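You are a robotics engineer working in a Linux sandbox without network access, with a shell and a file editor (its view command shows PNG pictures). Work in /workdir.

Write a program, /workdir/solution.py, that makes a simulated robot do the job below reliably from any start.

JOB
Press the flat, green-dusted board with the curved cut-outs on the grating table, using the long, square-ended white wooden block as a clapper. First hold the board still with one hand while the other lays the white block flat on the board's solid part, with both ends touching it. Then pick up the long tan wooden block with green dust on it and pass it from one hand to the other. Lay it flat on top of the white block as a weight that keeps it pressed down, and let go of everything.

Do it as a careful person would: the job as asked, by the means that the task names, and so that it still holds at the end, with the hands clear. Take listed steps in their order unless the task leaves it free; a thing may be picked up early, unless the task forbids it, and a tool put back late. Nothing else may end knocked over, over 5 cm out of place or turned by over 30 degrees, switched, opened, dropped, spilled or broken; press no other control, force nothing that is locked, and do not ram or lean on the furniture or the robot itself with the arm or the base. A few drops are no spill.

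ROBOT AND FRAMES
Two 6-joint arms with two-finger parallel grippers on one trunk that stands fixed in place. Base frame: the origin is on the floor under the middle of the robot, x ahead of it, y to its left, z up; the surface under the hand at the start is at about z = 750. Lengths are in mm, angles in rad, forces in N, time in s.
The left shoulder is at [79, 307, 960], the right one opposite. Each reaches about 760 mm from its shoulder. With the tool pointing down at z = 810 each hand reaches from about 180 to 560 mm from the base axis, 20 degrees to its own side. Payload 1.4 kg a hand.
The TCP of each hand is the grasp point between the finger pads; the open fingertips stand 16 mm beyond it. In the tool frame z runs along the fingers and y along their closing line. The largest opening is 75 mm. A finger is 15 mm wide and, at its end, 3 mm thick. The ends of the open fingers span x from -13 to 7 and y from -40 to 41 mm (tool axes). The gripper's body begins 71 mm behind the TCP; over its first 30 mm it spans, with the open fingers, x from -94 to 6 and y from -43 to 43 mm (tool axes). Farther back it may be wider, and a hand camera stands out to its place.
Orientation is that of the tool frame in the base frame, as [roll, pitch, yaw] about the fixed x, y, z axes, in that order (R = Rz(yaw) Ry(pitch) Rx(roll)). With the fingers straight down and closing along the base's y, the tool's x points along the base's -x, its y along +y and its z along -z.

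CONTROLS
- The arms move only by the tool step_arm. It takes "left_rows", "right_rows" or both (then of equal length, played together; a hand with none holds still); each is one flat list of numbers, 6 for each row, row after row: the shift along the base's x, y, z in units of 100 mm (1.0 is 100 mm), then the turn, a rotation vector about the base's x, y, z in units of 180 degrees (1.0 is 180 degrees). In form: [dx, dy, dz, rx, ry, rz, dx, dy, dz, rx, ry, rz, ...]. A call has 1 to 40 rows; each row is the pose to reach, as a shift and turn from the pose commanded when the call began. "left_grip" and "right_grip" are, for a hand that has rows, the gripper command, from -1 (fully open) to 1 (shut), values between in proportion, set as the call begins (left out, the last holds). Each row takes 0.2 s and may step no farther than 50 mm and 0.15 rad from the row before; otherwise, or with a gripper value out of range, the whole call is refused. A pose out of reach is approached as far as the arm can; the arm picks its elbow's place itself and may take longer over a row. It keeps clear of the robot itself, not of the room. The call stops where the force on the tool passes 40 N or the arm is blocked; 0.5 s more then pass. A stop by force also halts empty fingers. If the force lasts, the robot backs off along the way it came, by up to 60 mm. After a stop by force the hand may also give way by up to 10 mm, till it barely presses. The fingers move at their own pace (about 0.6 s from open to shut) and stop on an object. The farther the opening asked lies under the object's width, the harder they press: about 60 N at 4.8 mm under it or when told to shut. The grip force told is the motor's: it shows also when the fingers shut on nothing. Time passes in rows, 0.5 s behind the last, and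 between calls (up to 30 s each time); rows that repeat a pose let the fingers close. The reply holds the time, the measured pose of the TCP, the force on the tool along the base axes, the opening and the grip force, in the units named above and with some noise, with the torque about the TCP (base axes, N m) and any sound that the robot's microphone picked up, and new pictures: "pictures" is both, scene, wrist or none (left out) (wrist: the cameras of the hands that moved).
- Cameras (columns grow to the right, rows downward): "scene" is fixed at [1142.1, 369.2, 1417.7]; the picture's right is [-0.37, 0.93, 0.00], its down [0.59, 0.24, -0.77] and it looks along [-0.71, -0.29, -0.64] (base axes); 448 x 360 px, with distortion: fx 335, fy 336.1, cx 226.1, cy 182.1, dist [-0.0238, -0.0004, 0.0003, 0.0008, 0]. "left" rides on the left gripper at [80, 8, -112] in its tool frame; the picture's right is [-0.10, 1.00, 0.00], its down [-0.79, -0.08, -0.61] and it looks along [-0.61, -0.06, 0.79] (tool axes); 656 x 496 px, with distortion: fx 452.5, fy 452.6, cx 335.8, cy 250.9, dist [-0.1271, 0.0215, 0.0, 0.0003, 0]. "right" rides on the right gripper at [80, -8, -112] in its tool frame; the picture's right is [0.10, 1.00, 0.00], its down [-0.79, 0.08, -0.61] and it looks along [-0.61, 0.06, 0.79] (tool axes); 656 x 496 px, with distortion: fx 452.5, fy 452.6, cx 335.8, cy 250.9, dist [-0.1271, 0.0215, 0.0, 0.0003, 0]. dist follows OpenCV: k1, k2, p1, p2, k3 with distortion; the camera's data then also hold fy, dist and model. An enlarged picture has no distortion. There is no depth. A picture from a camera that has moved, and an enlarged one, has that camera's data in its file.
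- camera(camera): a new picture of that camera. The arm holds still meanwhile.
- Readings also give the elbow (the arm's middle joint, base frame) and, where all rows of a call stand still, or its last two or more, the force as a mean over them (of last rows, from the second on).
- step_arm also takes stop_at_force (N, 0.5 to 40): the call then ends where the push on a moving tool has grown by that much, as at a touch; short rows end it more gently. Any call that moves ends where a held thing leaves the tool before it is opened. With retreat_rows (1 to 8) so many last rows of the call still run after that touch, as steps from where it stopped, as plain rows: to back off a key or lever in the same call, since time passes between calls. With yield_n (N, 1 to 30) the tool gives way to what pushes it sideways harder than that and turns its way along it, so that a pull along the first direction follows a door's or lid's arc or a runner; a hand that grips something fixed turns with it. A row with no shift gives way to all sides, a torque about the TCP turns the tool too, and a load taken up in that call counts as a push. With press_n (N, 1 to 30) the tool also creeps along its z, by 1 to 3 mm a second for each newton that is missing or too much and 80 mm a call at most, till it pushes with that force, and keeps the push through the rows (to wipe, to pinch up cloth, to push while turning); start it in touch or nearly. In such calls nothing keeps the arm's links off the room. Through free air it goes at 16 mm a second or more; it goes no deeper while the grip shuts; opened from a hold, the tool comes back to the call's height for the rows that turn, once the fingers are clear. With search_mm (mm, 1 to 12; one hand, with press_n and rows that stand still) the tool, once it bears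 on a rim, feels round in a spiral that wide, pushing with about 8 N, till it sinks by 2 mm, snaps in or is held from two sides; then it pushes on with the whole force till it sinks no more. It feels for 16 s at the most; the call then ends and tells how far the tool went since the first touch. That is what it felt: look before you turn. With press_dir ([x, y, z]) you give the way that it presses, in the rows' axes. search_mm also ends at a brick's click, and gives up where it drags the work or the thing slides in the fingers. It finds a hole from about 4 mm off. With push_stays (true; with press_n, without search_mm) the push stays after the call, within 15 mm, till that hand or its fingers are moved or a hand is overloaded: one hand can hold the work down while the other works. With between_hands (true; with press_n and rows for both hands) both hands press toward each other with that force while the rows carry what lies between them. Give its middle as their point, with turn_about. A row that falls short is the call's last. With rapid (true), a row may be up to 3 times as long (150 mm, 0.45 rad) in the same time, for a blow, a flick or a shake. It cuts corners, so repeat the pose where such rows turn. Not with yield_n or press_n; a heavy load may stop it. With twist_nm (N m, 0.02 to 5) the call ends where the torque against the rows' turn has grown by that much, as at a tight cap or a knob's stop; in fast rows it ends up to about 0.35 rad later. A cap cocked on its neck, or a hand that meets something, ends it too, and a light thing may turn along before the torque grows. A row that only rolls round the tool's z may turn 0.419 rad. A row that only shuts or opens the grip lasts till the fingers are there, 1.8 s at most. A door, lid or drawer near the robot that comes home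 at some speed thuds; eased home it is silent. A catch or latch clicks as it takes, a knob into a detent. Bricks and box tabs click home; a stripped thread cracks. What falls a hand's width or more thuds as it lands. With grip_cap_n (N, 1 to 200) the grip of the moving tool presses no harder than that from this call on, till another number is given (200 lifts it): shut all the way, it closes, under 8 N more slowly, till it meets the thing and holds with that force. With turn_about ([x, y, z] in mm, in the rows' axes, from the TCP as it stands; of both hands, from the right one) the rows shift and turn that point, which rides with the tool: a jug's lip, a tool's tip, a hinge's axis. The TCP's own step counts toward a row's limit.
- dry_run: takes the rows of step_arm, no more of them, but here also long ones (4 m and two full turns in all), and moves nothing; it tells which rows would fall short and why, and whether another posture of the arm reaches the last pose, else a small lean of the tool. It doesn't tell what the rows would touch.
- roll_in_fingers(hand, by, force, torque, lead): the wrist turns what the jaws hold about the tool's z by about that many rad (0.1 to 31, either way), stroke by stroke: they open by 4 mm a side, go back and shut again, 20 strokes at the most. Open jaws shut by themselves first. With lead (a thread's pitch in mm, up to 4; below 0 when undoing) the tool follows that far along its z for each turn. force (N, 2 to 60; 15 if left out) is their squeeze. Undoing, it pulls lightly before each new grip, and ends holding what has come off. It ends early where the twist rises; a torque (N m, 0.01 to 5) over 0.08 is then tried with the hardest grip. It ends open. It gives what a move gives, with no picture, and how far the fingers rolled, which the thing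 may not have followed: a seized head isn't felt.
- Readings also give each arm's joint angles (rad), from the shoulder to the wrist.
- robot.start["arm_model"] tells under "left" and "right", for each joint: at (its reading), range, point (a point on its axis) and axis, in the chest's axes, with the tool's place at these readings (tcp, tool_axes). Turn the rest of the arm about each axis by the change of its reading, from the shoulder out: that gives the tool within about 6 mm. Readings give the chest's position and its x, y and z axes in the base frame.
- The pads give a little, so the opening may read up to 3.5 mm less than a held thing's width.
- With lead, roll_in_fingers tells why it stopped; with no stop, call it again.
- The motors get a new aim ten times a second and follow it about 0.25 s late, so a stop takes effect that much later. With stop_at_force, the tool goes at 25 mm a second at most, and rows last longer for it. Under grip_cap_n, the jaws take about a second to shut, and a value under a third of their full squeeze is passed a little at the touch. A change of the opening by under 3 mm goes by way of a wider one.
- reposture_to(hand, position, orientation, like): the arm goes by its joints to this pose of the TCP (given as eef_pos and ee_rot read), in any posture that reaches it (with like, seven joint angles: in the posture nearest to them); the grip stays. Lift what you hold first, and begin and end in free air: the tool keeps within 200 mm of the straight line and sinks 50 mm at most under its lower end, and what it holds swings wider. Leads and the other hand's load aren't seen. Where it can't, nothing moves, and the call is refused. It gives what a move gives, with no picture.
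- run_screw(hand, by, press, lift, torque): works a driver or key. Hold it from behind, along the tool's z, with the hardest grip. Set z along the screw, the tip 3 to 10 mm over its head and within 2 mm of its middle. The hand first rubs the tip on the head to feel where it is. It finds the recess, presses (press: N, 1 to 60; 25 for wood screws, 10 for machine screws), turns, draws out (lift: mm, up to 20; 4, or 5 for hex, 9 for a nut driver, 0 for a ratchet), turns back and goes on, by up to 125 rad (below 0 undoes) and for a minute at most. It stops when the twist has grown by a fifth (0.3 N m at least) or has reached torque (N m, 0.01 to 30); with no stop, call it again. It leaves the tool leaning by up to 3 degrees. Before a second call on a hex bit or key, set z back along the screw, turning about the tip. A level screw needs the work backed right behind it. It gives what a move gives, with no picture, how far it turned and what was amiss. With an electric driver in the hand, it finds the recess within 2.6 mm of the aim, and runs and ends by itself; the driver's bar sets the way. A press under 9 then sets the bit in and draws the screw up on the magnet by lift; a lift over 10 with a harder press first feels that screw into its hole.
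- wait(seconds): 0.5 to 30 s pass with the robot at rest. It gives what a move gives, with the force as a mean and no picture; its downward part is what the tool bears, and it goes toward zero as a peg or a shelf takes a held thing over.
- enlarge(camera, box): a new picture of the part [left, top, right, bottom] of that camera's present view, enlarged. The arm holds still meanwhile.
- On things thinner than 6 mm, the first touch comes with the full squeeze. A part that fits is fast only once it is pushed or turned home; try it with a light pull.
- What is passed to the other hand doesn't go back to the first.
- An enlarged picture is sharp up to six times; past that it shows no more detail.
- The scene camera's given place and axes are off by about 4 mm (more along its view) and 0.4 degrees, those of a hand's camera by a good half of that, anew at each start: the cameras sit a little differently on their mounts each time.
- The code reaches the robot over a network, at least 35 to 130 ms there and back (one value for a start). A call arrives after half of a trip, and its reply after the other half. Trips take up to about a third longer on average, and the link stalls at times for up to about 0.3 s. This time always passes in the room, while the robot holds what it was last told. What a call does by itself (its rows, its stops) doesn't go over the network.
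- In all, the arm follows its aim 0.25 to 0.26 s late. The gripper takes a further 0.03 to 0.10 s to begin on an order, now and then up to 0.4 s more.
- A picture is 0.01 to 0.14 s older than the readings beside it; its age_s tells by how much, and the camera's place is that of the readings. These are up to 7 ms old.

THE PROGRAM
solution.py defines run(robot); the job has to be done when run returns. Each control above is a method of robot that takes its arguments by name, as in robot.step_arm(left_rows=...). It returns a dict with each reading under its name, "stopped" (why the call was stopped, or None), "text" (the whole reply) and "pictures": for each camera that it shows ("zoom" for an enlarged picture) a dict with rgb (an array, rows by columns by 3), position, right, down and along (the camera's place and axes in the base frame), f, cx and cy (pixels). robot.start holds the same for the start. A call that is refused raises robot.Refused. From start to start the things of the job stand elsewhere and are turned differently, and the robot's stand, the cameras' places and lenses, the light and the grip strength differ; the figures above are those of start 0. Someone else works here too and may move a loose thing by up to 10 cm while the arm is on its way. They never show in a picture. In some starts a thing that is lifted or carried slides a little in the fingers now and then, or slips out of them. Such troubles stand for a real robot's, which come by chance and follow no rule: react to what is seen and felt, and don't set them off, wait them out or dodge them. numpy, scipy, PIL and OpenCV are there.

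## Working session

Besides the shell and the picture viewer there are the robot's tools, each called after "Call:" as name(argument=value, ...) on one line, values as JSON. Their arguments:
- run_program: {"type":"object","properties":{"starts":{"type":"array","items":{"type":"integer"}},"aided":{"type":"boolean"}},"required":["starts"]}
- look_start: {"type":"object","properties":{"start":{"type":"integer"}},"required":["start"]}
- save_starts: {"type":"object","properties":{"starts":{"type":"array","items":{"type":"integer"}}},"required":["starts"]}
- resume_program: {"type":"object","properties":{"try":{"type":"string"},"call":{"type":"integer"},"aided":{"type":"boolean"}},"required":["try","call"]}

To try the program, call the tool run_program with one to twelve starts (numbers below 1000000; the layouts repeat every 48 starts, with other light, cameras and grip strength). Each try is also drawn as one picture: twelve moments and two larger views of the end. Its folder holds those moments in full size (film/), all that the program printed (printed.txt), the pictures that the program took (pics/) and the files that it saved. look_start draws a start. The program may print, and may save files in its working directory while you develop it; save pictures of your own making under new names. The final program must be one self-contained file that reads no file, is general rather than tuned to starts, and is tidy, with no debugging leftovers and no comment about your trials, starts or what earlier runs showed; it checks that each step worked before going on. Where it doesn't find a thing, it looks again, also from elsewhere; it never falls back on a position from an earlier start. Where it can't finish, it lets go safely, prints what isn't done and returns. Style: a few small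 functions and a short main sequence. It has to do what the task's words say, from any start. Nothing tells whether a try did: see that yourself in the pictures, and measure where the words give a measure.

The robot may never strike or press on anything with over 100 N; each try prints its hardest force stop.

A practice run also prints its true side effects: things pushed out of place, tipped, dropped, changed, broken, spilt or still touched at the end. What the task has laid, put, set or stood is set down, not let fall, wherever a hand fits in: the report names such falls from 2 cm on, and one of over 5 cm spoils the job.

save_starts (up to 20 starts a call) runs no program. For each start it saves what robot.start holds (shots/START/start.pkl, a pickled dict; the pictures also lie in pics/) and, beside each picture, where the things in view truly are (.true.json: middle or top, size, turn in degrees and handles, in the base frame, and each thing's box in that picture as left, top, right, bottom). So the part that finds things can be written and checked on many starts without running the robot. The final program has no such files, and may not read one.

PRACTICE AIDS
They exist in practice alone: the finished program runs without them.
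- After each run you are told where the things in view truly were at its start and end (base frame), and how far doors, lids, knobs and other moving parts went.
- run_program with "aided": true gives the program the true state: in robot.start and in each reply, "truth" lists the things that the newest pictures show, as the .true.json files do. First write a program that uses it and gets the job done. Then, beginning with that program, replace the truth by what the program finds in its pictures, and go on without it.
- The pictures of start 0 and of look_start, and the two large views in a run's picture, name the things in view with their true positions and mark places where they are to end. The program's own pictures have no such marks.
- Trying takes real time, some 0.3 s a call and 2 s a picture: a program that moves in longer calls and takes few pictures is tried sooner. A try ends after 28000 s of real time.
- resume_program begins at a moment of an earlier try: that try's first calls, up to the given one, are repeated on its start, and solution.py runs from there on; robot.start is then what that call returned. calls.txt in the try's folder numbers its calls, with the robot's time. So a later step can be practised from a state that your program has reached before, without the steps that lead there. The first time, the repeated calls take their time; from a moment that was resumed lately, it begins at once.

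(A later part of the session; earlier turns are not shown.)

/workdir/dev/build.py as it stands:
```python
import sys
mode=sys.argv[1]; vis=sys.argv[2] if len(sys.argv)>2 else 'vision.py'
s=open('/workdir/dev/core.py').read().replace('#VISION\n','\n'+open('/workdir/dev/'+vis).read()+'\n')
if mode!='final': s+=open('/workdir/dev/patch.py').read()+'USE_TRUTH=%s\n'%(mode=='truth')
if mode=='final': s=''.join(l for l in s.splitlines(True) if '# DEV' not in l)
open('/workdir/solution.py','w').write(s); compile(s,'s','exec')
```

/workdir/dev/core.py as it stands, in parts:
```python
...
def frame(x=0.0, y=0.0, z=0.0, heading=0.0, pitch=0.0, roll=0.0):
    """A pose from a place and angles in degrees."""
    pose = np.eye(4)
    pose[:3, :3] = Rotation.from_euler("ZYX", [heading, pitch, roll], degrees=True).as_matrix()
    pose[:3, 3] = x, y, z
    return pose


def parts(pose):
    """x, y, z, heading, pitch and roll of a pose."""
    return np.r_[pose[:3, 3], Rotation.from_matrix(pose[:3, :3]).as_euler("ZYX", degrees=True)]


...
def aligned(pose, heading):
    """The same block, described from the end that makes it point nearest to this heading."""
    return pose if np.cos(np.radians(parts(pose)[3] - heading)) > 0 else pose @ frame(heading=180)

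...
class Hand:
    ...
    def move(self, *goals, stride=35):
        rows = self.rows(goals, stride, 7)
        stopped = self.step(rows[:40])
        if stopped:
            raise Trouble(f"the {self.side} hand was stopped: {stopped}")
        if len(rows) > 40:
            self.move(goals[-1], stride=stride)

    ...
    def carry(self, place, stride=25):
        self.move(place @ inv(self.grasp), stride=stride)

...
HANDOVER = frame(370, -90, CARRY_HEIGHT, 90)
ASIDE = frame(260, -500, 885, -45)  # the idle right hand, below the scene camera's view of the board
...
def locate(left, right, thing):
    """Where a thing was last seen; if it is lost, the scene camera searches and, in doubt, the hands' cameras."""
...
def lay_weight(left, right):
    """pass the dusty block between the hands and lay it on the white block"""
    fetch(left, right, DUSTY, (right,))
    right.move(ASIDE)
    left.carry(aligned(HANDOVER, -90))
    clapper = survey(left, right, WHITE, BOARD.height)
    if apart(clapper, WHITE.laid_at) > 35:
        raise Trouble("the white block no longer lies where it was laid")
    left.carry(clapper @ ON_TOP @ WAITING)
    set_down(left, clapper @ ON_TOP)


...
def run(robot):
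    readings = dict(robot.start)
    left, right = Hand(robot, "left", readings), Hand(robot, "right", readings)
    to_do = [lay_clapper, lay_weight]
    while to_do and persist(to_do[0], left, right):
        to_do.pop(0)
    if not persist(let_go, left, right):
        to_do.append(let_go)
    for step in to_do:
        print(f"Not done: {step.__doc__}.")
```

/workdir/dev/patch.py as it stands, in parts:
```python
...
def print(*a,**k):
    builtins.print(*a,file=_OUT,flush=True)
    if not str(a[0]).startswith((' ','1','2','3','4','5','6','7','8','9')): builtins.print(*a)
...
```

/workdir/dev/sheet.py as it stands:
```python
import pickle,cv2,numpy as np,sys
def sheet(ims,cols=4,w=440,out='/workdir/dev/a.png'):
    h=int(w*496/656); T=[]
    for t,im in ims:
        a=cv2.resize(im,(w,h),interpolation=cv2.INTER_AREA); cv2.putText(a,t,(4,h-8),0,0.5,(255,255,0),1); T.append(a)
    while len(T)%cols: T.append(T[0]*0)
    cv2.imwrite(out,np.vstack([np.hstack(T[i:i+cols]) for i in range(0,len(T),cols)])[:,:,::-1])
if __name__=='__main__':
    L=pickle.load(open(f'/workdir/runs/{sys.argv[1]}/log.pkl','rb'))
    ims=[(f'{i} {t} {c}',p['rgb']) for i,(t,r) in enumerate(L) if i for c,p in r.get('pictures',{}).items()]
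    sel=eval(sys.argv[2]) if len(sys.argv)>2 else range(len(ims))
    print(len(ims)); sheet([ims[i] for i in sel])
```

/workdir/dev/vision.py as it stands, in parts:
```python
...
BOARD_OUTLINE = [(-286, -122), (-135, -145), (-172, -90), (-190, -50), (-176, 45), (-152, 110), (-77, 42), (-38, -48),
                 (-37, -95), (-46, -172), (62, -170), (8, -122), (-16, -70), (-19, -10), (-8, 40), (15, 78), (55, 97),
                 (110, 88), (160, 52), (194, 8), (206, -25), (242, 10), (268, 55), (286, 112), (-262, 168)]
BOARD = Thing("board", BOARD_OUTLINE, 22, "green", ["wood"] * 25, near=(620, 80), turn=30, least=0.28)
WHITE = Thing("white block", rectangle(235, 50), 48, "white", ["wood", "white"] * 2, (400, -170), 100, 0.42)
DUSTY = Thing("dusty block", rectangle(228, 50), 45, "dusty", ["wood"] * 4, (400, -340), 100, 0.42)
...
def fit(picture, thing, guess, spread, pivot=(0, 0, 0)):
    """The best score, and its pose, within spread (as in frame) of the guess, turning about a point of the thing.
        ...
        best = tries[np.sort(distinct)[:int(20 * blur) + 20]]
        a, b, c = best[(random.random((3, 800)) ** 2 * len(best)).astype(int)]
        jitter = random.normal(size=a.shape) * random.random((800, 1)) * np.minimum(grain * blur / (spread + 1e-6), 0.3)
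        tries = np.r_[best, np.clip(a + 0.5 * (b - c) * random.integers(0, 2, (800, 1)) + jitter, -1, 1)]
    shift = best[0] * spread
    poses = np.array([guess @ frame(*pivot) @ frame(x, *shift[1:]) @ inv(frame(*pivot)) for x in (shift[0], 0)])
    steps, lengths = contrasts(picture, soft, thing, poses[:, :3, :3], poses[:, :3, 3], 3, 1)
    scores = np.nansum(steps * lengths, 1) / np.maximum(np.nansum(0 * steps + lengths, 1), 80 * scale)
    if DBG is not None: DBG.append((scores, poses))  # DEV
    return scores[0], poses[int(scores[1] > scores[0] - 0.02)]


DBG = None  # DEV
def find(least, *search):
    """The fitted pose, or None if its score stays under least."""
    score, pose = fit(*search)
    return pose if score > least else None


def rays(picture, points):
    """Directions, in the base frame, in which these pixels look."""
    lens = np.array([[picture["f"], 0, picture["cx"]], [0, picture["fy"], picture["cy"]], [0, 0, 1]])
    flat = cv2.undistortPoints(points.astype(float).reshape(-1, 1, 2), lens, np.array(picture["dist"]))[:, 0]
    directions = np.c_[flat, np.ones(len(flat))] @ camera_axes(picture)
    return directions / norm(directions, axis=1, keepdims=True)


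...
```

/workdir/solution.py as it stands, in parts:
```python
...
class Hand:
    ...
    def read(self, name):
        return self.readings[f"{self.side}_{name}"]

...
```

View /workdir/dev/a.png

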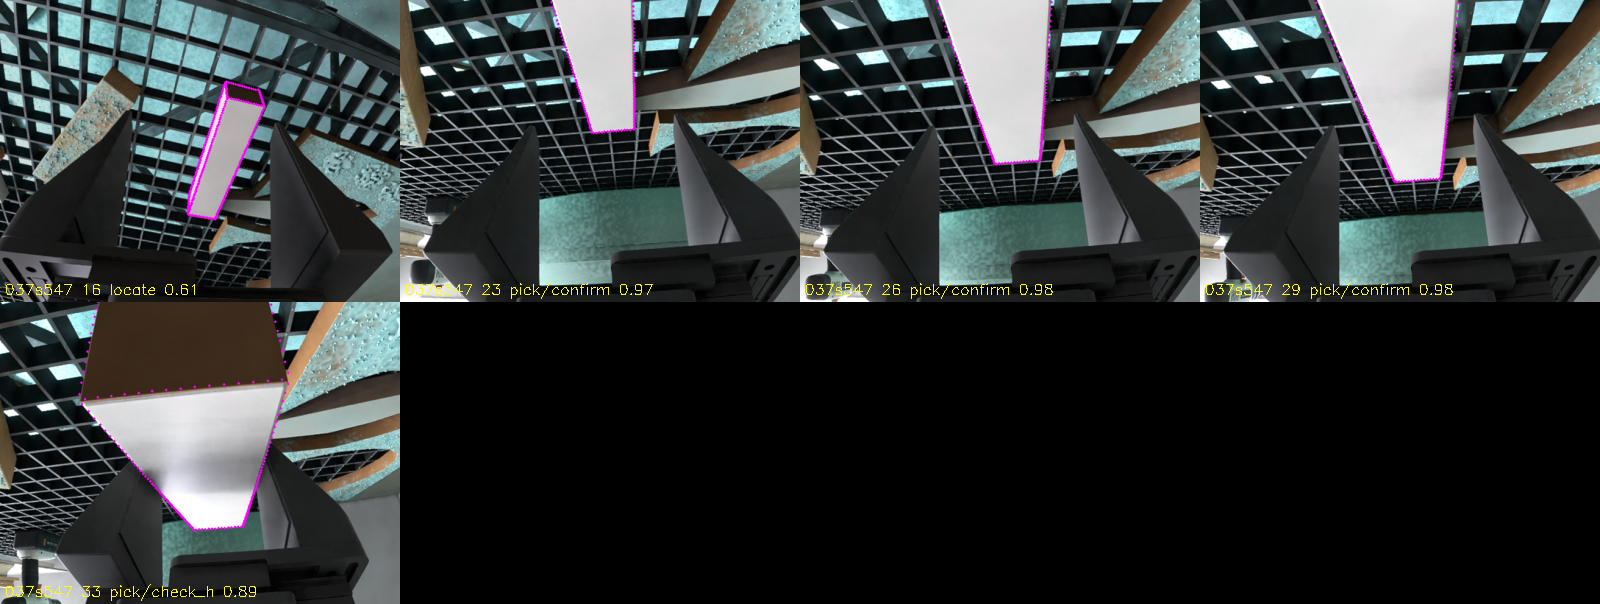

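```bash
cd /workdir/dev; python3 - <<'E'
v=open('vision.py').read()
a=v.index('DBG = None'); b=v.index('def rays')
v=v[:a]+'''def find(least, picture, thing, *search):
    """The fitted pose, or None if it scores under least. A thing that is missed again and again may be half hidden."""
    score, pose = fit(picture, thing, *search)
    return pose if score > least * (1 if thing.misses < 2 else 0.6) else None


'''+v[b:]
v=v.replace("    if DBG is not None: DBG.append((scores, poses))  # DEV\n","")
v=v.replace('''near=(620, 80), turn=30, least=0.28)''','(620, 80), 30, 0.28)')
open('vision.py','w').write(v)
E
python3 build.py final; awk 'length>120{print FILENAME": "FNR": "length}' ../solution.py; wc -l ../solution.py; python3 -m pyflakes ../solution.py 2>&1 | head; grep -n "print\|open(\|DEV\|truth" ../solution.py; sed -n 1,130p ../solution.py
```

```text
680 ../solution.py
python3.13: No module named pyflakes
667:            print(f"Trouble: {trouble}.")
680:        print(f"Not done: {step.__doc__}.")
"""Lay the white block on the held board, then pass the dusty block between the hands and stack it on top.

Poses are 4x4 matrices in the base frame (mm). A block's x axis runs along it, its z axis up.
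A hand's z axis runs from the TCP back along the fingers, its x axis away from its camera.
"""
from itertools import islice, product

import cv2
import numpy as np
from numpy.linalg import inv, norm
from scipy.spatial.transform import Rotation

TABLE = 750.0
CARRY_HEIGHT = 885.0
SLAB = np.array([(x, y, 860) for x in (176, 40) for y in (-240, 240)])  # the grey top between the arms' feet


class Trouble(Exception):
    """A step did not work."""


def frame(x=0.0, y=0.0, z=0.0, heading=0.0, pitch=0.0, roll=0.0):
    """A pose from a place and angles in degrees."""
    pose = np.eye(4)
    pose[:3, :3] = Rotation.from_euler("ZYX", [heading, pitch, roll], degrees=True).as_matrix()
    pose[:3, 3] = x, y, z
    return pose


def parts(pose):
    """x, y, z, heading, pitch and roll of a pose."""
    return np.r_[pose[:3, 3], Rotation.from_matrix(pose[:3, :3]).as_euler("ZYX", degrees=True)]


def raised(pose, by):
    return frame(z=by) @ pose


def apart(one, other):
    """How far apart two poses of a thing are, seen from above, 100 mm to either side of its middle."""
    return max(norm((one - other)[:2] @ (x, 0, 0, 1)) for x in (-100, 100))


def aligned(pose, heading):
    """The same block, described from the end that makes it point nearest to this heading."""
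    return pose if np.cos(np.radians(parts(pose)[3] - heading)) > 0 else pose @ frame(heading=180)


# ---------------------------------------------------------------- seeing

def ramp(value, zero, one):
    return np.clip((value - zero) / (one - zero), 0, 1)


def tints(rgb, blur):
    """Warmth (red over blue), greenness and brightness of the blurred picture."""
    red, green, blue = cv2.split(np.log(cv2.GaussianBlur(rgb.astype(np.float32), (0, 0), blur) + 6))
    return red - blue, 2 * green - red - blue, np.exp((red + green + blue) / 3)


def colour_cast(picture, outlines):
    """The warmth that a camera lends to the robot's own grey parts, which lie within these outlines."""
    inside = cv2.fillPoly(np.zeros(picture["rgb"].shape[:2], np.uint8), outlines, 1) > 0
    return float(np.median(tints(picture["rgb"], 2)[0][inside])) if inside.any() else 0.0


def colour_masks(picture, scale):
    """How well each pixel fits each kind of surface; scale is in pixels per mm."""
    warm, green, light = tints(picture["rgb"], 0.7)
    mean_warm, mean_green, _ = tints(picture["rgb"], max(2 * scale, 0.7))
    warm, mean_warm = np.array([warm, mean_warm]) - picture["cast"] * ramp(light, 260, 210)
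    lit = 0.5 * ramp(light, 30, 60) + 0.5 * ramp(light, 60, 130)
    white = lit * ramp(green, 0.18, 0.09) * ramp(warm, 0.4, 0.22) * ramp(warm, -0.25, -0.13)
    bar = np.ones((2 * int(3 * scale) + 1,) * 2, np.uint8)
    return {
        "wood": ramp(warm, 0.08, 0.3) * ramp(light, 12, 24),
        "white": cv2.morphologyEx(white, cv2.MORPH_OPEN, bar),
        "dusty": lit * ramp(mean_green, 0.04, 0.12) * ramp(mean_warm, -0.24, -0.08) * ramp(mean_warm, 0.6, 0.3),
        "green": ramp(light, 40, 80) * ramp(green, 0.1, 0.2) * ramp(warm, 0.15, -0.05),
    }


class Thing:
    """An upright prism, kept as points round each face with the edge's direction and the face's normal.

    A search for it begins about the point near, at headings of up to turn; a close look has to score over least.
    """

    def __init__(self, name, outline, height, top_colour, side_colours, near, turn, least):
        self.name, self.height, self.near, self.turn, self.least = name, height, near, turn, least
        self.last_seen, self.laid_at, self.misses = None, None, 0
        top = np.c_[outline, np.full(len(outline), height / 2)]
        low = top - [0, 0, height]
        faces = [(top, top_colour)]
        faces += [(np.array([top[i - 1], low[i - 1], low[i], top[i]]), c) for i, c in enumerate(side_colours)]
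        self.corners, self.rims = np.r_[top, low], {}
        spacing = norm(top - np.roll(top, 1, 0), axis=1).sum() / 160
        for face, colour in faces:
            normal = np.cross(face, np.roll(face, -1, 0)).sum(0)
            for a, b in zip(face, np.roll(face, -1, 0)):
                count = int(norm(b - a) / spacing) + 1
                self.rims.setdefault(colour, []).extend(
                    (a + (b - a) * (i + 0.5) / count, (b - a) / norm(b - a), normal) for i in range(count))
        self.rims = {colour: np.array(rim, np.float32) for colour, rim in self.rims.items()}

    def search(self, picture):
        """The best fit on a stretch of the table that widens with every miss."""
        reach = min(200 + 90 * self.misses, 470)
        return fit(picture, self, frame(*self.near, TABLE + self.height / 2), (reach, reach, 0, self.turn, 0, 0))

    def note(self, pose, fault="is not to be seen"):
        """Keep where the thing is seen; None means that it has to be searched for."""
        self.last_seen = pose
        if pose is None:
            self.misses += 1
            raise Trouble(f"the {self.name} {fault}")


def rectangle(length, width):
    return np.array([(1, 1), (-1, 1), (-1, -1), (1, -1)]) * (length / 2, width / 2)


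BOARD_OUTLINE = [(-286, -122), (-135, -145), (-172, -90), (-190, -50), (-176, 45), (-152, 110), (-77, 42), (-38, -48),
                 (-37, -95), (-46, -172), (62, -170), (8, -122), (-16, -70), (-19, -10), (-8, 40), (15, 78), (55, 97),
                 (110, 88), (160, 52), (194, 8), (206, -25), (242, 10), (268, 55), (286, 112), (-262, 168)]
BOARD = Thing("board", BOARD_OUTLINE, 22, "green", ["wood"] * 25, (620, 80), 30, 0.28)
WHITE = Thing("white block", rectangle(235, 50), 48, "white", ["wood", "white"] * 2, (400, -170), 100, 0.42)
DUSTY = Thing("dusty block", rectangle(228, 50), 45, "dusty", ["wood"] * 4, (400, -340), 100, 0.42)
```

```bash
cd /workdir/dev; python3 - <<'E'
v=open('vision.py').read(); c=open('core.py').read()
def rep(s,a,b):
    assert s.count(a)==1,a
    return s.replace(a,b)
v=rep(v,'''    A search for it begins about the point near, at headings of up to turn; a close look has to score over least.
''','''    A search for it begins about the point zone, at headings of up to turn; a close look has to score over least.
''')
v=rep(v,'''side_colours, near, turn, least):
        self.name, self.height, self.near, self.turn, self.least = name, height, near, turn, least
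        self.last_seen, self.laid_at, self.misses = None, None, 0
''','''side_colours, zone, turn, least):
        self.name, self.height, self.zone, self.turn, self.least = name, height, zone, turn, least
        self.forget()
''')
v=rep(v,'''    def search(self, picture):''','''    def forget(self):
        self.near, self.last_seen, self.laid_at, self.misses = self.zone, None, None, 0

    def search(self, picture):''')
c=rep(c,'''    right.move(ASIDE)
    left.carry(aligned(HANDOVER, -90))
''','''    left.carry(aligned(HANDOVER, -90))
    locate(left, right, WHITE)
    right.move(ASIDE)
''')
c=rep(c,'''    to_do = [lay_clapper, lay_weight]
''','''    for thing in (BOARD, WHITE, DUSTY):
        thing.forget()
    to_do = [lay_clapper, lay_weight]
''')
open('vision.py','w').write(v); open('core.py','w').write(c)
E
python3 build.py final; awk 'length>120{print FILENAME": "FNR": "length}' ../solution.py; sed -n '/^def scene_picture/,$p' ../solution.py | sed -n '1,48p;150,215p'; cp ../solution.py final_c7.py
```

```text
def scene_picture(robot, around=None):
    """A new picture from the scene camera, or a close-up around a pose."""
    view = robot.start["pictures"]["scene"]
    if around is None:
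        picture = robot.camera(camera="scene")["pictures"]["scene"]
    else:
        size, half = view["rgb"].shape[1::-1], np.array([90, 72])
        middle = np.ravel(pixels(view, camera_axes(view) @ (around[:3, 3:] - view["position"][:, None])))
        middle = np.clip(middle, half, size - half).astype(int)
        picture = robot.enlarge(camera="scene", box=np.r_[middle - half, middle + half].tolist())["pictures"]["zoom"]
    return dict(picture, cast=colour_cast(view, [silhouette(view, frame(), SLAB)]))


def lookouts(hands):
    """Pictures of the table from above, taken by these hands."""
    for hand in hands:
        for y, heading in ((380, 0), (140, -10)):
            hand.move(frame(290, y * hand.sign, 1000, heading * hand.sign))
            yield hand.look()
        hand.park()


def locate(left, right, thing):
    """Where a thing was last seen; if it is lost, the scene camera searches and, in doubt, the hands' cameras."""
    if thing.last_seen is None:
        fits = [] if thing.misses % 2 else [thing.search(scene_picture(left.robot))]
        if not fits or fits[0][0] < 0.4:
            fits += map(thing.search, lookouts(hand for hand in (left, right) if not hand.load))
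        score, pose = max(fits, key=lambda found: found[0])
        thing.note(pose if score > 0.15 else None)
    return thing.last_seen


def confirm(hand, thing, expected, within=25):
    """A thing's pose as the hand sees it once the arm has stopped swaying; it has to be near the expected one."""
    hand.readings.update(hand.robot.wait(seconds=1))
    pose = find(thing.least, hand.look(), thing, expected, (110, 110, 30, min(thing.turn, 40), 0, 0))
    thing.note(pose if pose is not None and pose[2, 3] < TABLE + 80 else None)
    if apart(pose, expected) > within:
        raise Trouble(f"the {thing.name} is not where it was expected")
    return pose


def grips_in_reach(hands, pose):
    """Best first: a hand that reaches the block, the block's pose from the end to hold it by, and the grip on it."""
    for margin, (side, *style) in product((18, 0), GRIPS):
        for hand in (hand for hand in hands if hand.side == side):
            near_end, grip = aligned(pose, hand.outward(pose)), grip_on(*style)


def take_aim(hand, place):
    """Hover over a place that the scene camera has seen, and find out where the hand's own readings put it."""
    aim = place
    for height, within in ((45, 45), (20, 25)):
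        hand.carry(raised(aim, height), stride=20)
        held = hand.check_load()
        aim = held @ inv(sight(hand.robot, hand.load, place @ inv(aim) @ held, within)) @ place
    return aim


def set_down(hand, place):
    """Lower the held block until it rests, and let go only when it is seen to lie flat in its place."""
    hand.check_load()
    block, aim = hand.load, take_aim(hand, place)
    for slack in (1, 1.2, 1.4, 1.5):
        hand.settle(aim @ frame(-6, 0, 10) @ inv(hand.grasp))
        hand.bear_down(4)
        x, y, z, heading, pitch, _ = parts(hand.check_load())
        in_place, shift = lies_right(hand.robot, block, place, slack)
        aim = frame(x, y, z, heading) @ shift
        if in_place and abs(pitch) < 4.5 * slack:
            break
        hand.carry(frame(x, y, z + 35, heading, pitch), stride=15)
        hand.carry(raised(aim, 25), stride=15)
        hand.check_load()
    else:
        raise Trouble(f"the {block.name} does not come to rest in its place")
    block.last_seen = block.laid_at = place
    hand.release()
    hand.move(raised(hand.pose, 80), stride=15)
    if not lies_right(hand.robot, block, place, 1.8)[0]:
        raise Trouble(f"the {block.name} did not stay in its place")


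def lay_clapper(left, right):
    """lay the white block on the board while the board is held"""
    board = locate(left, right, BOARD)
    fetch(left, right, WHITE, (left, right))
    left.carry(survey(left, right, BOARD, 0) @ STRIP @ WAITING)
    hold_board(right, board)
    set_down(left, survey(left, right, BOARD, 0) @ STRIP)


def lay_weight(left, right):
    """pass the dusty block between the hands and lay it on the white block"""
    fetch(left, right, DUSTY, (right,))
    left.carry(aligned(HANDOVER, -90))
    locate(left, right, WHITE)
    right.move(ASIDE)
    clapper = survey(left, right, WHITE, BOARD.height)
    if apart(clapper, WHITE.laid_at) > 35:
        raise Trouble("the white block no longer lies where it was laid")
    left.carry(clapper @ ON_TOP @ WAITING)
    set_down(left, clapper @ ON_TOP)


def make_room(left, right):
    """Park the empty hands, and lift what a hand still holds."""
    for hand in sorted((right, left), key=Hand.gripping):
        if hand.load and hand.gripping():
            hand.lift()
        else:
            hand.park()
```

Call:
run_program(starts=[600,601,602,603,604,605,606,607,608,609,610,611], aided=false)

```text
start 600: the program ran to its end; ended at 330 s after 205 calls; force stops 0; side effects: none; picture: runs/038_start600/film.png
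truly, at the start (base frame, mm): routed offcut middle [732.0, 107.0, 761.0], turned 180.0 degrees; white wooden block middle [360.0, -71.0, 774.0], turned 86.0 degrees; dusty wooden block middle [467.0, -291.0, 772.0], turned -168.0 degrees
truly, at the end (base frame, mm): routed offcut middle [732.0, 107.0, 761.0], turned 180.0 degrees; white wooden block middle [650.0, 233.0, 796.0], turned 176.0 degrees; dusty wooden block middle [645.0, 238.0, 842.0], turned -3.0 degrees; wood file middle [632.0, -598.0, 765.0], turned -81.0 degrees; medium hex key middle [551.0, -680.0, 754.0], turned -174.0 degrees; steel rule middle [455.0, -722.0, 751.0], turned 94.0 degrees
Trouble: the white block is not in the left hand.
Trouble: the white block is not where it was expected.
Trouble: the dusty block is not where it was expected.

start 601: the program ran to its end; ended at 286 s after 175 calls; force stops 0; side effects: none; picture: runs/038_start601/film.png
truly, at the start (base frame, mm): routed offcut middle [719.0, 107.0, 761.0], turned 180.0 degrees; white wooden block middle [448.0, -151.0, 774.0], turned 12.0 degrees; dusty wooden block middle [379.0, -332.0, 772.0], turned 101.0 degrees
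truly, at the end (base frame, mm): routed offcut middle [718.0, 107.0, 761.0], turned 180.0 degrees; white wooden block middle [649.0, 231.0, 796.0], turned 173.0 degrees; dusty wooden block middle [642.0, 228.0, 842.0], turned -8.0 degrees; wood file middle [618.0, -598.0, 765.0], turned -81.0 degrees; medium hex key middle [537.0, -680.0, 754.0], turned -174.0 degrees; steel rule middle [441.0, -722.0, 751.0], turned 94.0 degrees
Trouble: the dusty block is not in the right hand.
Trouble: the dusty block is not in the right hand.

start 602: the program ran to its end; ended at 210 s after 126 calls; force stops 0; side effects: none; picture: runs/038_start602/film.png
truly, at the start (base frame, mm): routed offcut middle [634.0, 120.0, 761.0], turned 180.0 degrees; white wooden block middle [397.0, -132.0, 774.0], turned 14.0 degrees; dusty wooden block middle [469.0, -284.0, 772.0], turned -147.0 degrees; thin wooden sliver middle [526.0, 78.0, 764.0], turned 180.0 degrees; wood file middle [534.0, -585.0, 765.0], turned -81.0 degrees; white foam scrap middle [613.0, -515.0, 764.0], turned -168.0 degrees
truly, at the end (base frame, mm): routed offcut middle [634.0, 120.0, 761.0], turned 180.0 degrees; white wooden block middle [564.0, 243.0, 796.0], turned -5.0 degrees; dusty wooden block middle [563.0, 244.0, 842.0], turned -5.0 degrees; wood file middle [534.0, -585.0, 765.0], turned -81.0 degrees; medium hex key middle [453.0, -667.0, 754.0], turned -174.0 degrees; white foam scrap middle [613.0, -515.0, 764.0], turned -168.0 degrees; steel rule middle [357.0, -709.0, 751.0], turned 94.0 degrees; thin wooden sliver middle [526.0, 78.0, 764.0], turned 180.0 degrees
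Trouble: the dusty block is not where it was expected.

start 603: the program ran to its end; ended at 194 s after 123 calls; force stops 0; side effects: none; picture: runs/038_start603/film.png
truly, at the start (base frame, mm): routed offcut middle [620.0, 102.0, 761.0], turned 180.0 degrees; white wooden block middle [374.0, -120.0, 774.0], turned 180.0 degrees; dusty wooden block middle [325.0, -289.0, 772.0], turned 161.0 degrees; thin wooden sliver middle [491.0, 47.0, 764.0], turned 180.0 degrees
truly, at the end (base frame, mm): routed offcut middle [620.0, 102.0, 761.0], turned 180.0 degrees; white wooden block middle [551.0, 230.0, 796.0], turned 174.0 degrees; dusty wooden block middle [543.0, 230.0, 842.0], turned -7.0 degrees; wood file middle [528.0, -598.0, 765.0], turned -81.0 degrees; medium hex key middle [447.0, -680.0, 754.0], turned -174.0 degrees; white foam scrap middle [607.0, -528.0, 764.0], turned -168.0 degrees; steel rule middle [351.0, -722.0, 751.0], turned 94.0 degrees; thin wooden sliver middle [491.0, 47.0, 764.0], turned 180.0 degrees

start 604: the program ran to its end; ended at 226 s after 143 calls; force stops 0; side effects: none; picture: runs/038_start604/film.png
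truly, at the start (base frame, mm): routed offcut middle [553.0, 157.0, 761.0], turned 180.0 degrees; white wooden block middle [299.0, -70.0, 774.0], turned 180.0 degrees; dusty wooden block middle [334.0, -223.0, 772.0], turned 51.0 degrees; thin wooden sliver middle [463.0, 105.0, 764.0], turned 180.0 degrees; wood file middle [453.0, -548.0, 765.0], turned -81.0 degrees; white foam scrap middle [532.0, -478.0, 764.0], turned -168.0 degrees
truly, at the end (base frame, mm): routed offcut middle [553.0, 157.0, 761.0], turned 180.0 degrees; white wooden block middle [479.0, 283.0, 796.0], turned 173.0 degrees; dusty wooden block middle [476.0, 282.0, 842.0], turned 173.0 degrees; wood file middle [453.0, -548.0, 765.0], turned -81.0 degrees; white foam scrap middle [532.0, -478.0, 764.0], turned -168.0 degrees; medium hex key middle [372.0, -630.0, 754.0], turned -174.0 degrees; steel rule middle [276.0, -672.0, 751.0], turned 94.0 degrees; thin wooden sliver middle [461.0, 113.0, 764.0], turned 179.0 degrees
Trouble: the white block is not where it was expected.

start 605: the program ran to its end; ended at 276 s after 179 calls; force stops 0; side effects: none; picture: runs/038_start605/film.png
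truly, at the start (base frame, mm): routed offcut middle [634.0, 88.0, 761.0], turned 180.0 degrees; white wooden block middle [348.0, -131.0, 774.0], turned 180.0 degrees; dusty wooden block middle [495.0, -318.0, 772.0], turned 46.0 degrees; thin wooden sliver middle [526.0, -23.0, 764.0], turned 180.0 degrees; wood file middle [534.0, -617.0, 765.0], turned -81.0 degrees; white foam scrap middle [613.0, -547.0, 764.0], turned -168.0 degrees
truly, at the end (base frame, mm): routed offcut middle [634.0, 88.0, 761.0], turned 180.0 degrees; white wooden block middle [562.0, 212.0, 796.0], turned -7.0 degrees; dusty wooden block middle [555.0, 211.0, 842.0], turned 173.0 degrees; wood file middle [534.0, -617.0, 765.0], turned -81.0 degrees; white foam scrap middle [613.0, -547.0, 764.0], turned -168.0 degrees; medium hex key middle [453.0, -699.0, 754.0], turned -174.0 degrees; steel rule middle [357.0, -741.0, 751.0], turned 94.0 degrees
Trouble: the white block is not in the right hand.

start 606: the program ran to its end; ended at 217 s after 141 calls; force stops 0; side effects: none; picture: runs/038_start606/film.png
truly, at the start (base frame, mm): routed offcut middle [551.0, 102.0, 761.0], turned 180.0 degrees; white wooden block middle [342.0, -147.0, 774.0], turned 9.0 degrees; dusty wooden block middle [348.0, -316.0, 772.0], turned -114.0 degrees; thin wooden sliver middle [466.0, 47.0, 764.0], turned 180.0 degrees; wood file middle [443.0, -598.0, 765.0], turned -81.0 degrees; white foam scrap middle [522.0, -528.0, 764.0], turned -168.0 degrees
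truly, at the end (base frame, mm): routed offcut middle [551.0, 102.0, 761.0], turned 180.0 degrees; white wooden block middle [489.0, 225.0, 796.0], turned 175.0 degrees; dusty wooden block middle [489.0, 226.0, 842.0], turned -4.0 degrees; wood file middle [443.0, -598.0, 765.0], turned -81.0 degrees; white foam scrap middle [522.0, -528.0, 764.0], turned -168.0 degrees; medium hex key middle [362.0, -680.0, 754.0], turned -174.0 degrees; steel rule middle [266.0, -722.0, 751.0], turned 94.0 degrees; thin wooden sliver middle [466.0, 47.0, 764.0], turned 180.0 degrees

start 607: the program ran to its end; ended at 215 s after 156 calls; force stops 0; side effects: none; picture: runs/038_start607/film.png
truly, at the start (base frame, mm): routed offcut middle [584.0, 6.0, 761.0], turned 180.0 degrees; white wooden block middle [265.0, -298.0, 774.0], turned -73.0 degrees; dusty wooden block middle [428.0, -478.0, 772.0], turned -172.0 degrees; thin wooden sliver middle [476.0, -87.0, 764.0], turned 180.0 degrees
truly, at the end (base frame, mm): routed offcut middle [584.0, 7.0, 761.0], turned 180.0 degrees; white wooden block middle [527.0, 128.0, 796.0], turned -6.0 degrees; dusty wooden block middle [526.0, 128.0, 842.0], turned -6.0 degrees; wood file middle [484.0, -698.0, 765.0], turned -81.0 degrees; thin wooden sliver middle [476.0, -87.0, 764.0], turned 180.0 degrees; white foam scrap middle [563.0, -628.0, 764.0], turned -168.0 degrees

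start 608: the program ran to its end; ended at 256 s after 163 calls; force stops 0; side effects: none; picture: runs/038_start608/film.png
truly, at the start (base frame, mm): routed offcut middle [666.0, 57.0, 761.0], turned 180.0 degrees; white wooden block middle [383.0, -208.0, 774.0], turned -177.0 degrees; dusty wooden block middle [472.0, -384.0, 772.0], turned -41.0 degrees; thin wooden sliver middle [550.0, 20.0, 764.0], turned 180.0 degrees
truly, at the end (base frame, mm): routed offcut middle [665.0, 57.0, 761.0], turned 180.0 degrees; white wooden block middle [593.0, 182.0, 796.0], turned -5.0 degrees; dusty wooden block middle [591.0, 189.0, 842.0], turned 176.0 degrees; wood file middle [565.0, -648.0, 765.0], turned -81.0 degrees; medium hex key middle [484.0, -730.0, 754.0], turned -174.0 degrees
Trouble: the white block is not where it was expected.

start 609: the program ran to its end; ended at 235 s after 140 calls; force stops 0; side effects: none; picture: runs/038_start609/film.png
truly, at the start (base frame, mm): routed offcut middle [621.0, 107.0, 761.0], turned 180.0 degrees; white wooden block middle [455.0, -159.0, 774.0], turned -173.0 degrees; dusty wooden block middle [438.0, -344.0, 772.0], turned 125.0 degrees; thin wooden sliver middle [490.0, 40.0, 764.0], turned 180.0 degrees; wood file middle [540.0, -598.0, 765.0], turned -81.0 degrees
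truly, at the end (base frame, mm): routed offcut middle [621.0, 107.0, 761.0], turned 180.0 degrees; white wooden block middle [557.0, 227.0, 796.0], turned -6.0 degrees; dusty wooden block middle [557.0, 227.0, 842.0], turned -5.0 degrees; wood file middle [540.0, -598.0, 765.0], turned -81.0 degrees; medium hex key middle [459.0, -680.0, 754.0], turned -174.0 degrees; white foam scrap middle [619.0, -528.0, 764.0], turned -168.0 degrees; steel rule middle [363.0, -722.0, 751.0], turned 94.0 degrees

start 610: the program ran to its end; ended at 245 s after 165 calls; force stops 0; side effects: none; picture: runs/038_start610/film.png
truly, at the start (base frame, mm): routed offcut middle [630.0, 107.0, 761.0], turned 180.0 degrees; white wooden block middle [244.0, -109.0, 774.0], turned 102.0 degrees; dusty wooden block middle [423.0, -331.0, 772.0], turned -161.0 degrees; thin wooden sliver middle [618.0, 65.0, 786.0], turned 180.0 degrees; wood file middle [530.0, -598.0, 765.0], turned -81.0 degrees
truly, at the end (base frame, mm): routed offcut middle [630.0, 107.0, 761.0], turned 180.0 degrees; white wooden block middle [569.0, 224.0, 796.0], turned 174.0 degrees; dusty wooden block middle [566.0, 228.0, 842.0], turned -6.0 degrees; wood file middle [530.0, -598.0, 765.0], turned -81.0 degrees; white foam scrap middle [609.0, -528.0, 764.0], turned -168.0 degrees; medium hex key middle [449.0, -680.0, 754.0], turned -174.0 degrees; steel rule middle [353.0, -722.0, 751.0], turned 94.0 degrees

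start 611: the program ran to its end; ended at 219 s after 136 calls; force stops 0; side effects: none; picture: runs/038_start611/film.png
truly, at the start (base frame, mm): routed offcut middle [584.0, 28.0, 761.0], turned 180.0 degrees; white wooden block middle [353.0, -228.0, 774.0], turned 16.0 degrees; dusty wooden block middle [422.0, -411.0, 772.0], turned -132.0 degrees; thin wooden sliver middle [476.0, -93.0, 764.0], turned 180.0 degrees; wood file middle [484.0, -676.0, 765.0], turned -81.0 degrees; white foam scrap middle [563.0, -606.0, 764.0], turned -168.0 degrees
truly, at the end (base frame, mm): routed offcut middle [584.0, 28.0, 761.0], turned 180.0 degrees; white wooden block middle [522.0, 157.0, 796.0], turned 174.0 degrees; dusty wooden block middle [521.0, 157.0, 842.0], turned -7.0 degrees; wood file middle [484.0, -676.0, 765.0], turned -81.0 degrees; thin wooden sliver middle [476.0, -93.0, 764.0], turned 180.0 degrees; white foam scrap middle [563.0, -606.0, 764.0], turned -168.0 degrees; medium hex key middle [403.0, -758.0, 754.0], turned -174.0 degrees
```

```bash
cd /workdir/dev; cat > t_end.py <<'E'
from ev import *
D={600:((732,107,0),(650,233,-4),(645,238,-3)),601:((718,107,0),(649,231,-7),(642,228,-8)),602:((634,120,0),(564,243,-5),(563,244,-5)),603:((620,102,0),(551,230,-6),(543,230,-7)),604:((553,157,0),(479,283,-7),(476,282,-7)),605:((634,88,0),(562,212,-7),(555,211,-7)),606:((551,102,0),(489,225,-5),(489,226,-4)),607:((584,7,0),(527,128,-6),(526,128,-6)),608:((665,57,0),(593,182,-5),(591,189,-4)),609:((621,107,0),(557,227,-6),(557,227,-5)),610:((630,107,0),(569,224,-6),(566,228,-6)),611:((584,28,0),(522,157,-6),(521,157,-7))}
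O=np.array(BOARD_OUTLINE,np.float32)
for s,P in D.items():
    b,w,d=[frame(x,y,0,h) for x,y,h in P]; r=inv(b)@w
    cover=[np.mean([cv2.pointPolygonTest(O,tuple((r@(sx*x,y,0,1))[:2]),False)>0 for x in np.linspace(88,117,8) for y in np.linspace(-25,25,21)]) for sx in (-1,1)]
    print(s,'ends on board',np.round(cover,2),'dusty off white',parts(inv(w)@d)[[0,1,3]].round(1))
E
python3 t_end.py; ls /workdir/runs/038_start601 /workdir/runs/038_start601/film; grep -c . /workdir/runs/038_start601/calls.txt
```

```text
600 ends on board [1.   0.89] dusty off white [-5.3  4.6  1. ]
601 ends on board [0.9  0.96] dusty off white [-6.6 -3.8 -1. ]
602 ends on board [1.   0.93] dusty off white [-1.1  0.9  0. ]
603 ends on board [0.86 0.9 ] dusty off white [-8.  -0.8 -1. ]
604 ends on board [0.9  0.94] dusty off white [-2.9 -1.4 -0. ]
605 ends on board [0.92 0.96] dusty off white [-6.8 -1.8 -0. ]
606 ends on board [0.99 0.89] dusty off white [-0.1  1.   1. ]
607 ends on board [0.98 0.88] dusty off white [-1.  -0.1  0. ]
608 ends on board [0.97 0.9 ] dusty off white [-2.6  6.8  1. ]
609 ends on board [1.   0.91] dusty off white [0. 0. 1.]
610 ends on board [0.98 0.83] dusty off white [-3.4  3.7  0. ]
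611 ends on board [0.86 0.84] dusty off white [-1.  -0.1 -1. ]
/workdir/runs/038_start601:
calls.txt
film
film.png
pics
printed.txt
solution.py

/workdir/runs/038_start601/film:
00_0s.png
01_13s.png
02_37s.png
03_59s.png
04_79s.png
05_103s.png
06_122s.png
07_156s.png
08_177s.png
09_199s.png
10_251s.png
11_286s.png
175
```

View /workdir/runs/038_start601/film.png

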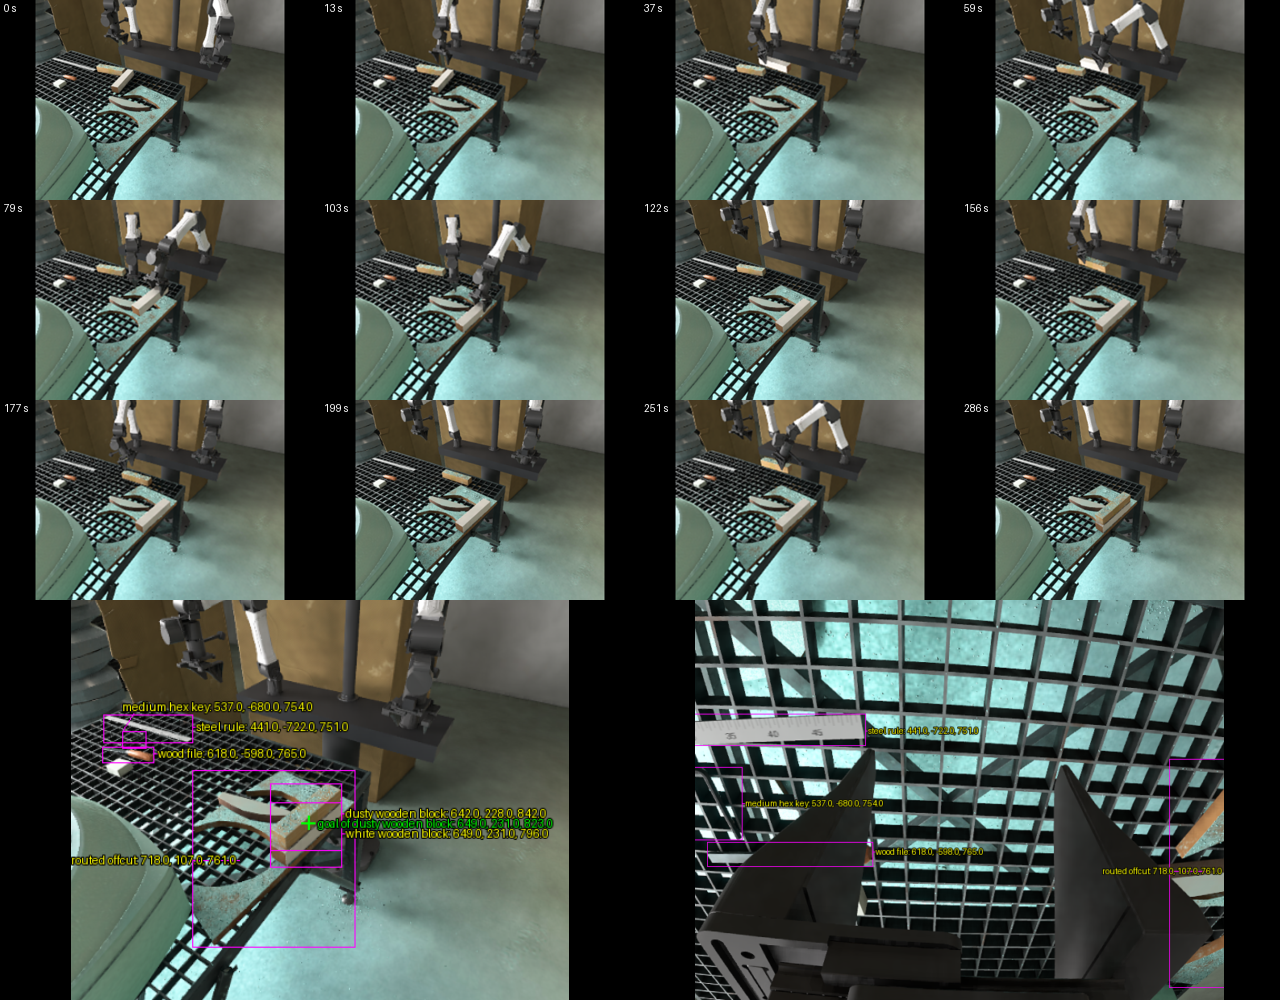

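View /workdir/runs/038_start610/film.png

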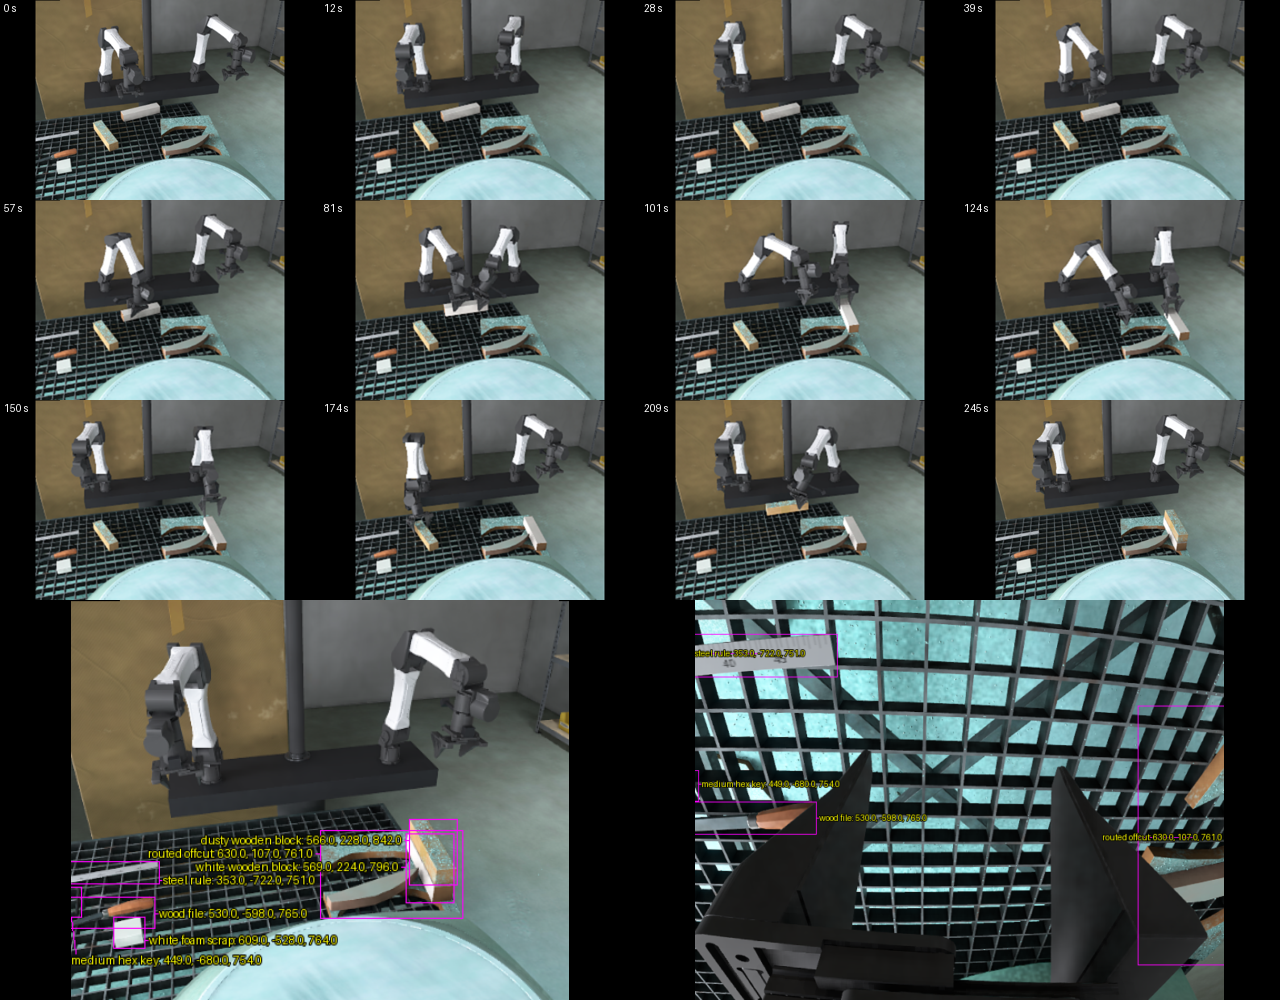

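```bash
cd /workdir/runs/038_start601; head -3 calls.txt | cut -c1-200; awk '{print}' calls.txt | sed -n 92,135p | cut -c1-130; cat printed.txt | cut -c1-200; ls pics | sed -n 1,200p | grep png | tr '\n' ' '
```

```text
1 1.0 s step_arm
2 2.5 s step_arm
3 3.5 s step_arm
92 148.0 s camera
93 150.3 s step_arm
94 155.9 s step_arm
95 155.9 s camera
96 158.3 s step_arm
97 160.1 s step_arm
98 161.5 s step_arm
99 164.8 s step_arm
100 165.8 s step_arm
101 166.5 s step_arm
102 166.6 s camera
103 168.3 s dry_run
104 169.0 s step_arm
105 172.4 s step_arm
106 173.9 s wait
107 174.0 s camera
108 177.0 s step_arm
109 178.5 s wait
110 178.6 s camera
111 182.2 s step_arm
112 183.8 s wait
113 183.8 s camera
114 188.9 s step_arm
115 190.4 s step_arm
116 192.3 s step_arm
117 193.9 s step_arm
118 197.3 s step_arm
119 198.2 s step_arm
120 199.0 s step_arm
121 199.0 s camera
122 201.0 s dry_run
123 202.3 s step_arm
124 205.7 s step_arm
125 207.2 s wait
126 207.3 s camera
127 210.5 s step_arm
128 212.1 s wait
129 212.1 s camera
130 215.2 s step_arm
131 216.8 s wait
132 216.8 s camera
133 221.1 s step_arm
134 222.6 s step_arm
135 224.5 s step_arm
Trouble: the dusty block is not in the right hand.
Trouble: the dusty block is not in the right hand.
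000_left.png 000_right.png 000_scene.png 005_scene.png 006_scene.png 016_right.png 019_right.png 024_right.png 029_right.png 033_right.png 035_right.png 038_left.png 040_left.png 050_left.png 051_zoom.png 058_right.png 061_right.png 068_right.png 069_zoom.png 070_left.png 073_left.png 074_zoom.png 077_left.png 078_zoom.png 083_left.png 084_zoom.png 088_zoom.png 094_scene.png 100_right.png 103_right.png 107_right.png 112_right.png 116_right.png 124_scene.png 129_right.png 133_right.png 136_right.png 146_scene.png 151_right.png 155_right.png 158_right.png 163_right.png 166_right.png 168_right.png 170_left.png 173_left.png 180_left.png 184_zoom.png 186_left.png 188_left.png 189_zoom.png 191_left.png 192_zoom.png 197_left.png 198_zoom.png 201_zoom.png 
```

```bash
cd /workdir/dev; python3 - <<'E'
from sheet import sheet
import cv2
d='/workdir/runs/038_start601/pics/'
sheet([(n,cv2.imread(d+n+'.png')[...,::-1].copy()) for n in ('107_right','112_right','116_right','124_scene','136_right','163_right','166_right','168_right')],4,400)
E
sed -n 84,93p /workdir/runs/038_start601/calls.txt
```

```text
84 134.6 s wait
85 134.7 s camera
86 138.3 s step_arm
87 139.8 s wait
88 139.9 s camera
89 144.5 s step_arm
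90 146.0 s step_arm
91 147.9 s step_arm
92 148.0 s camera
93 150.3 s step_arm
```

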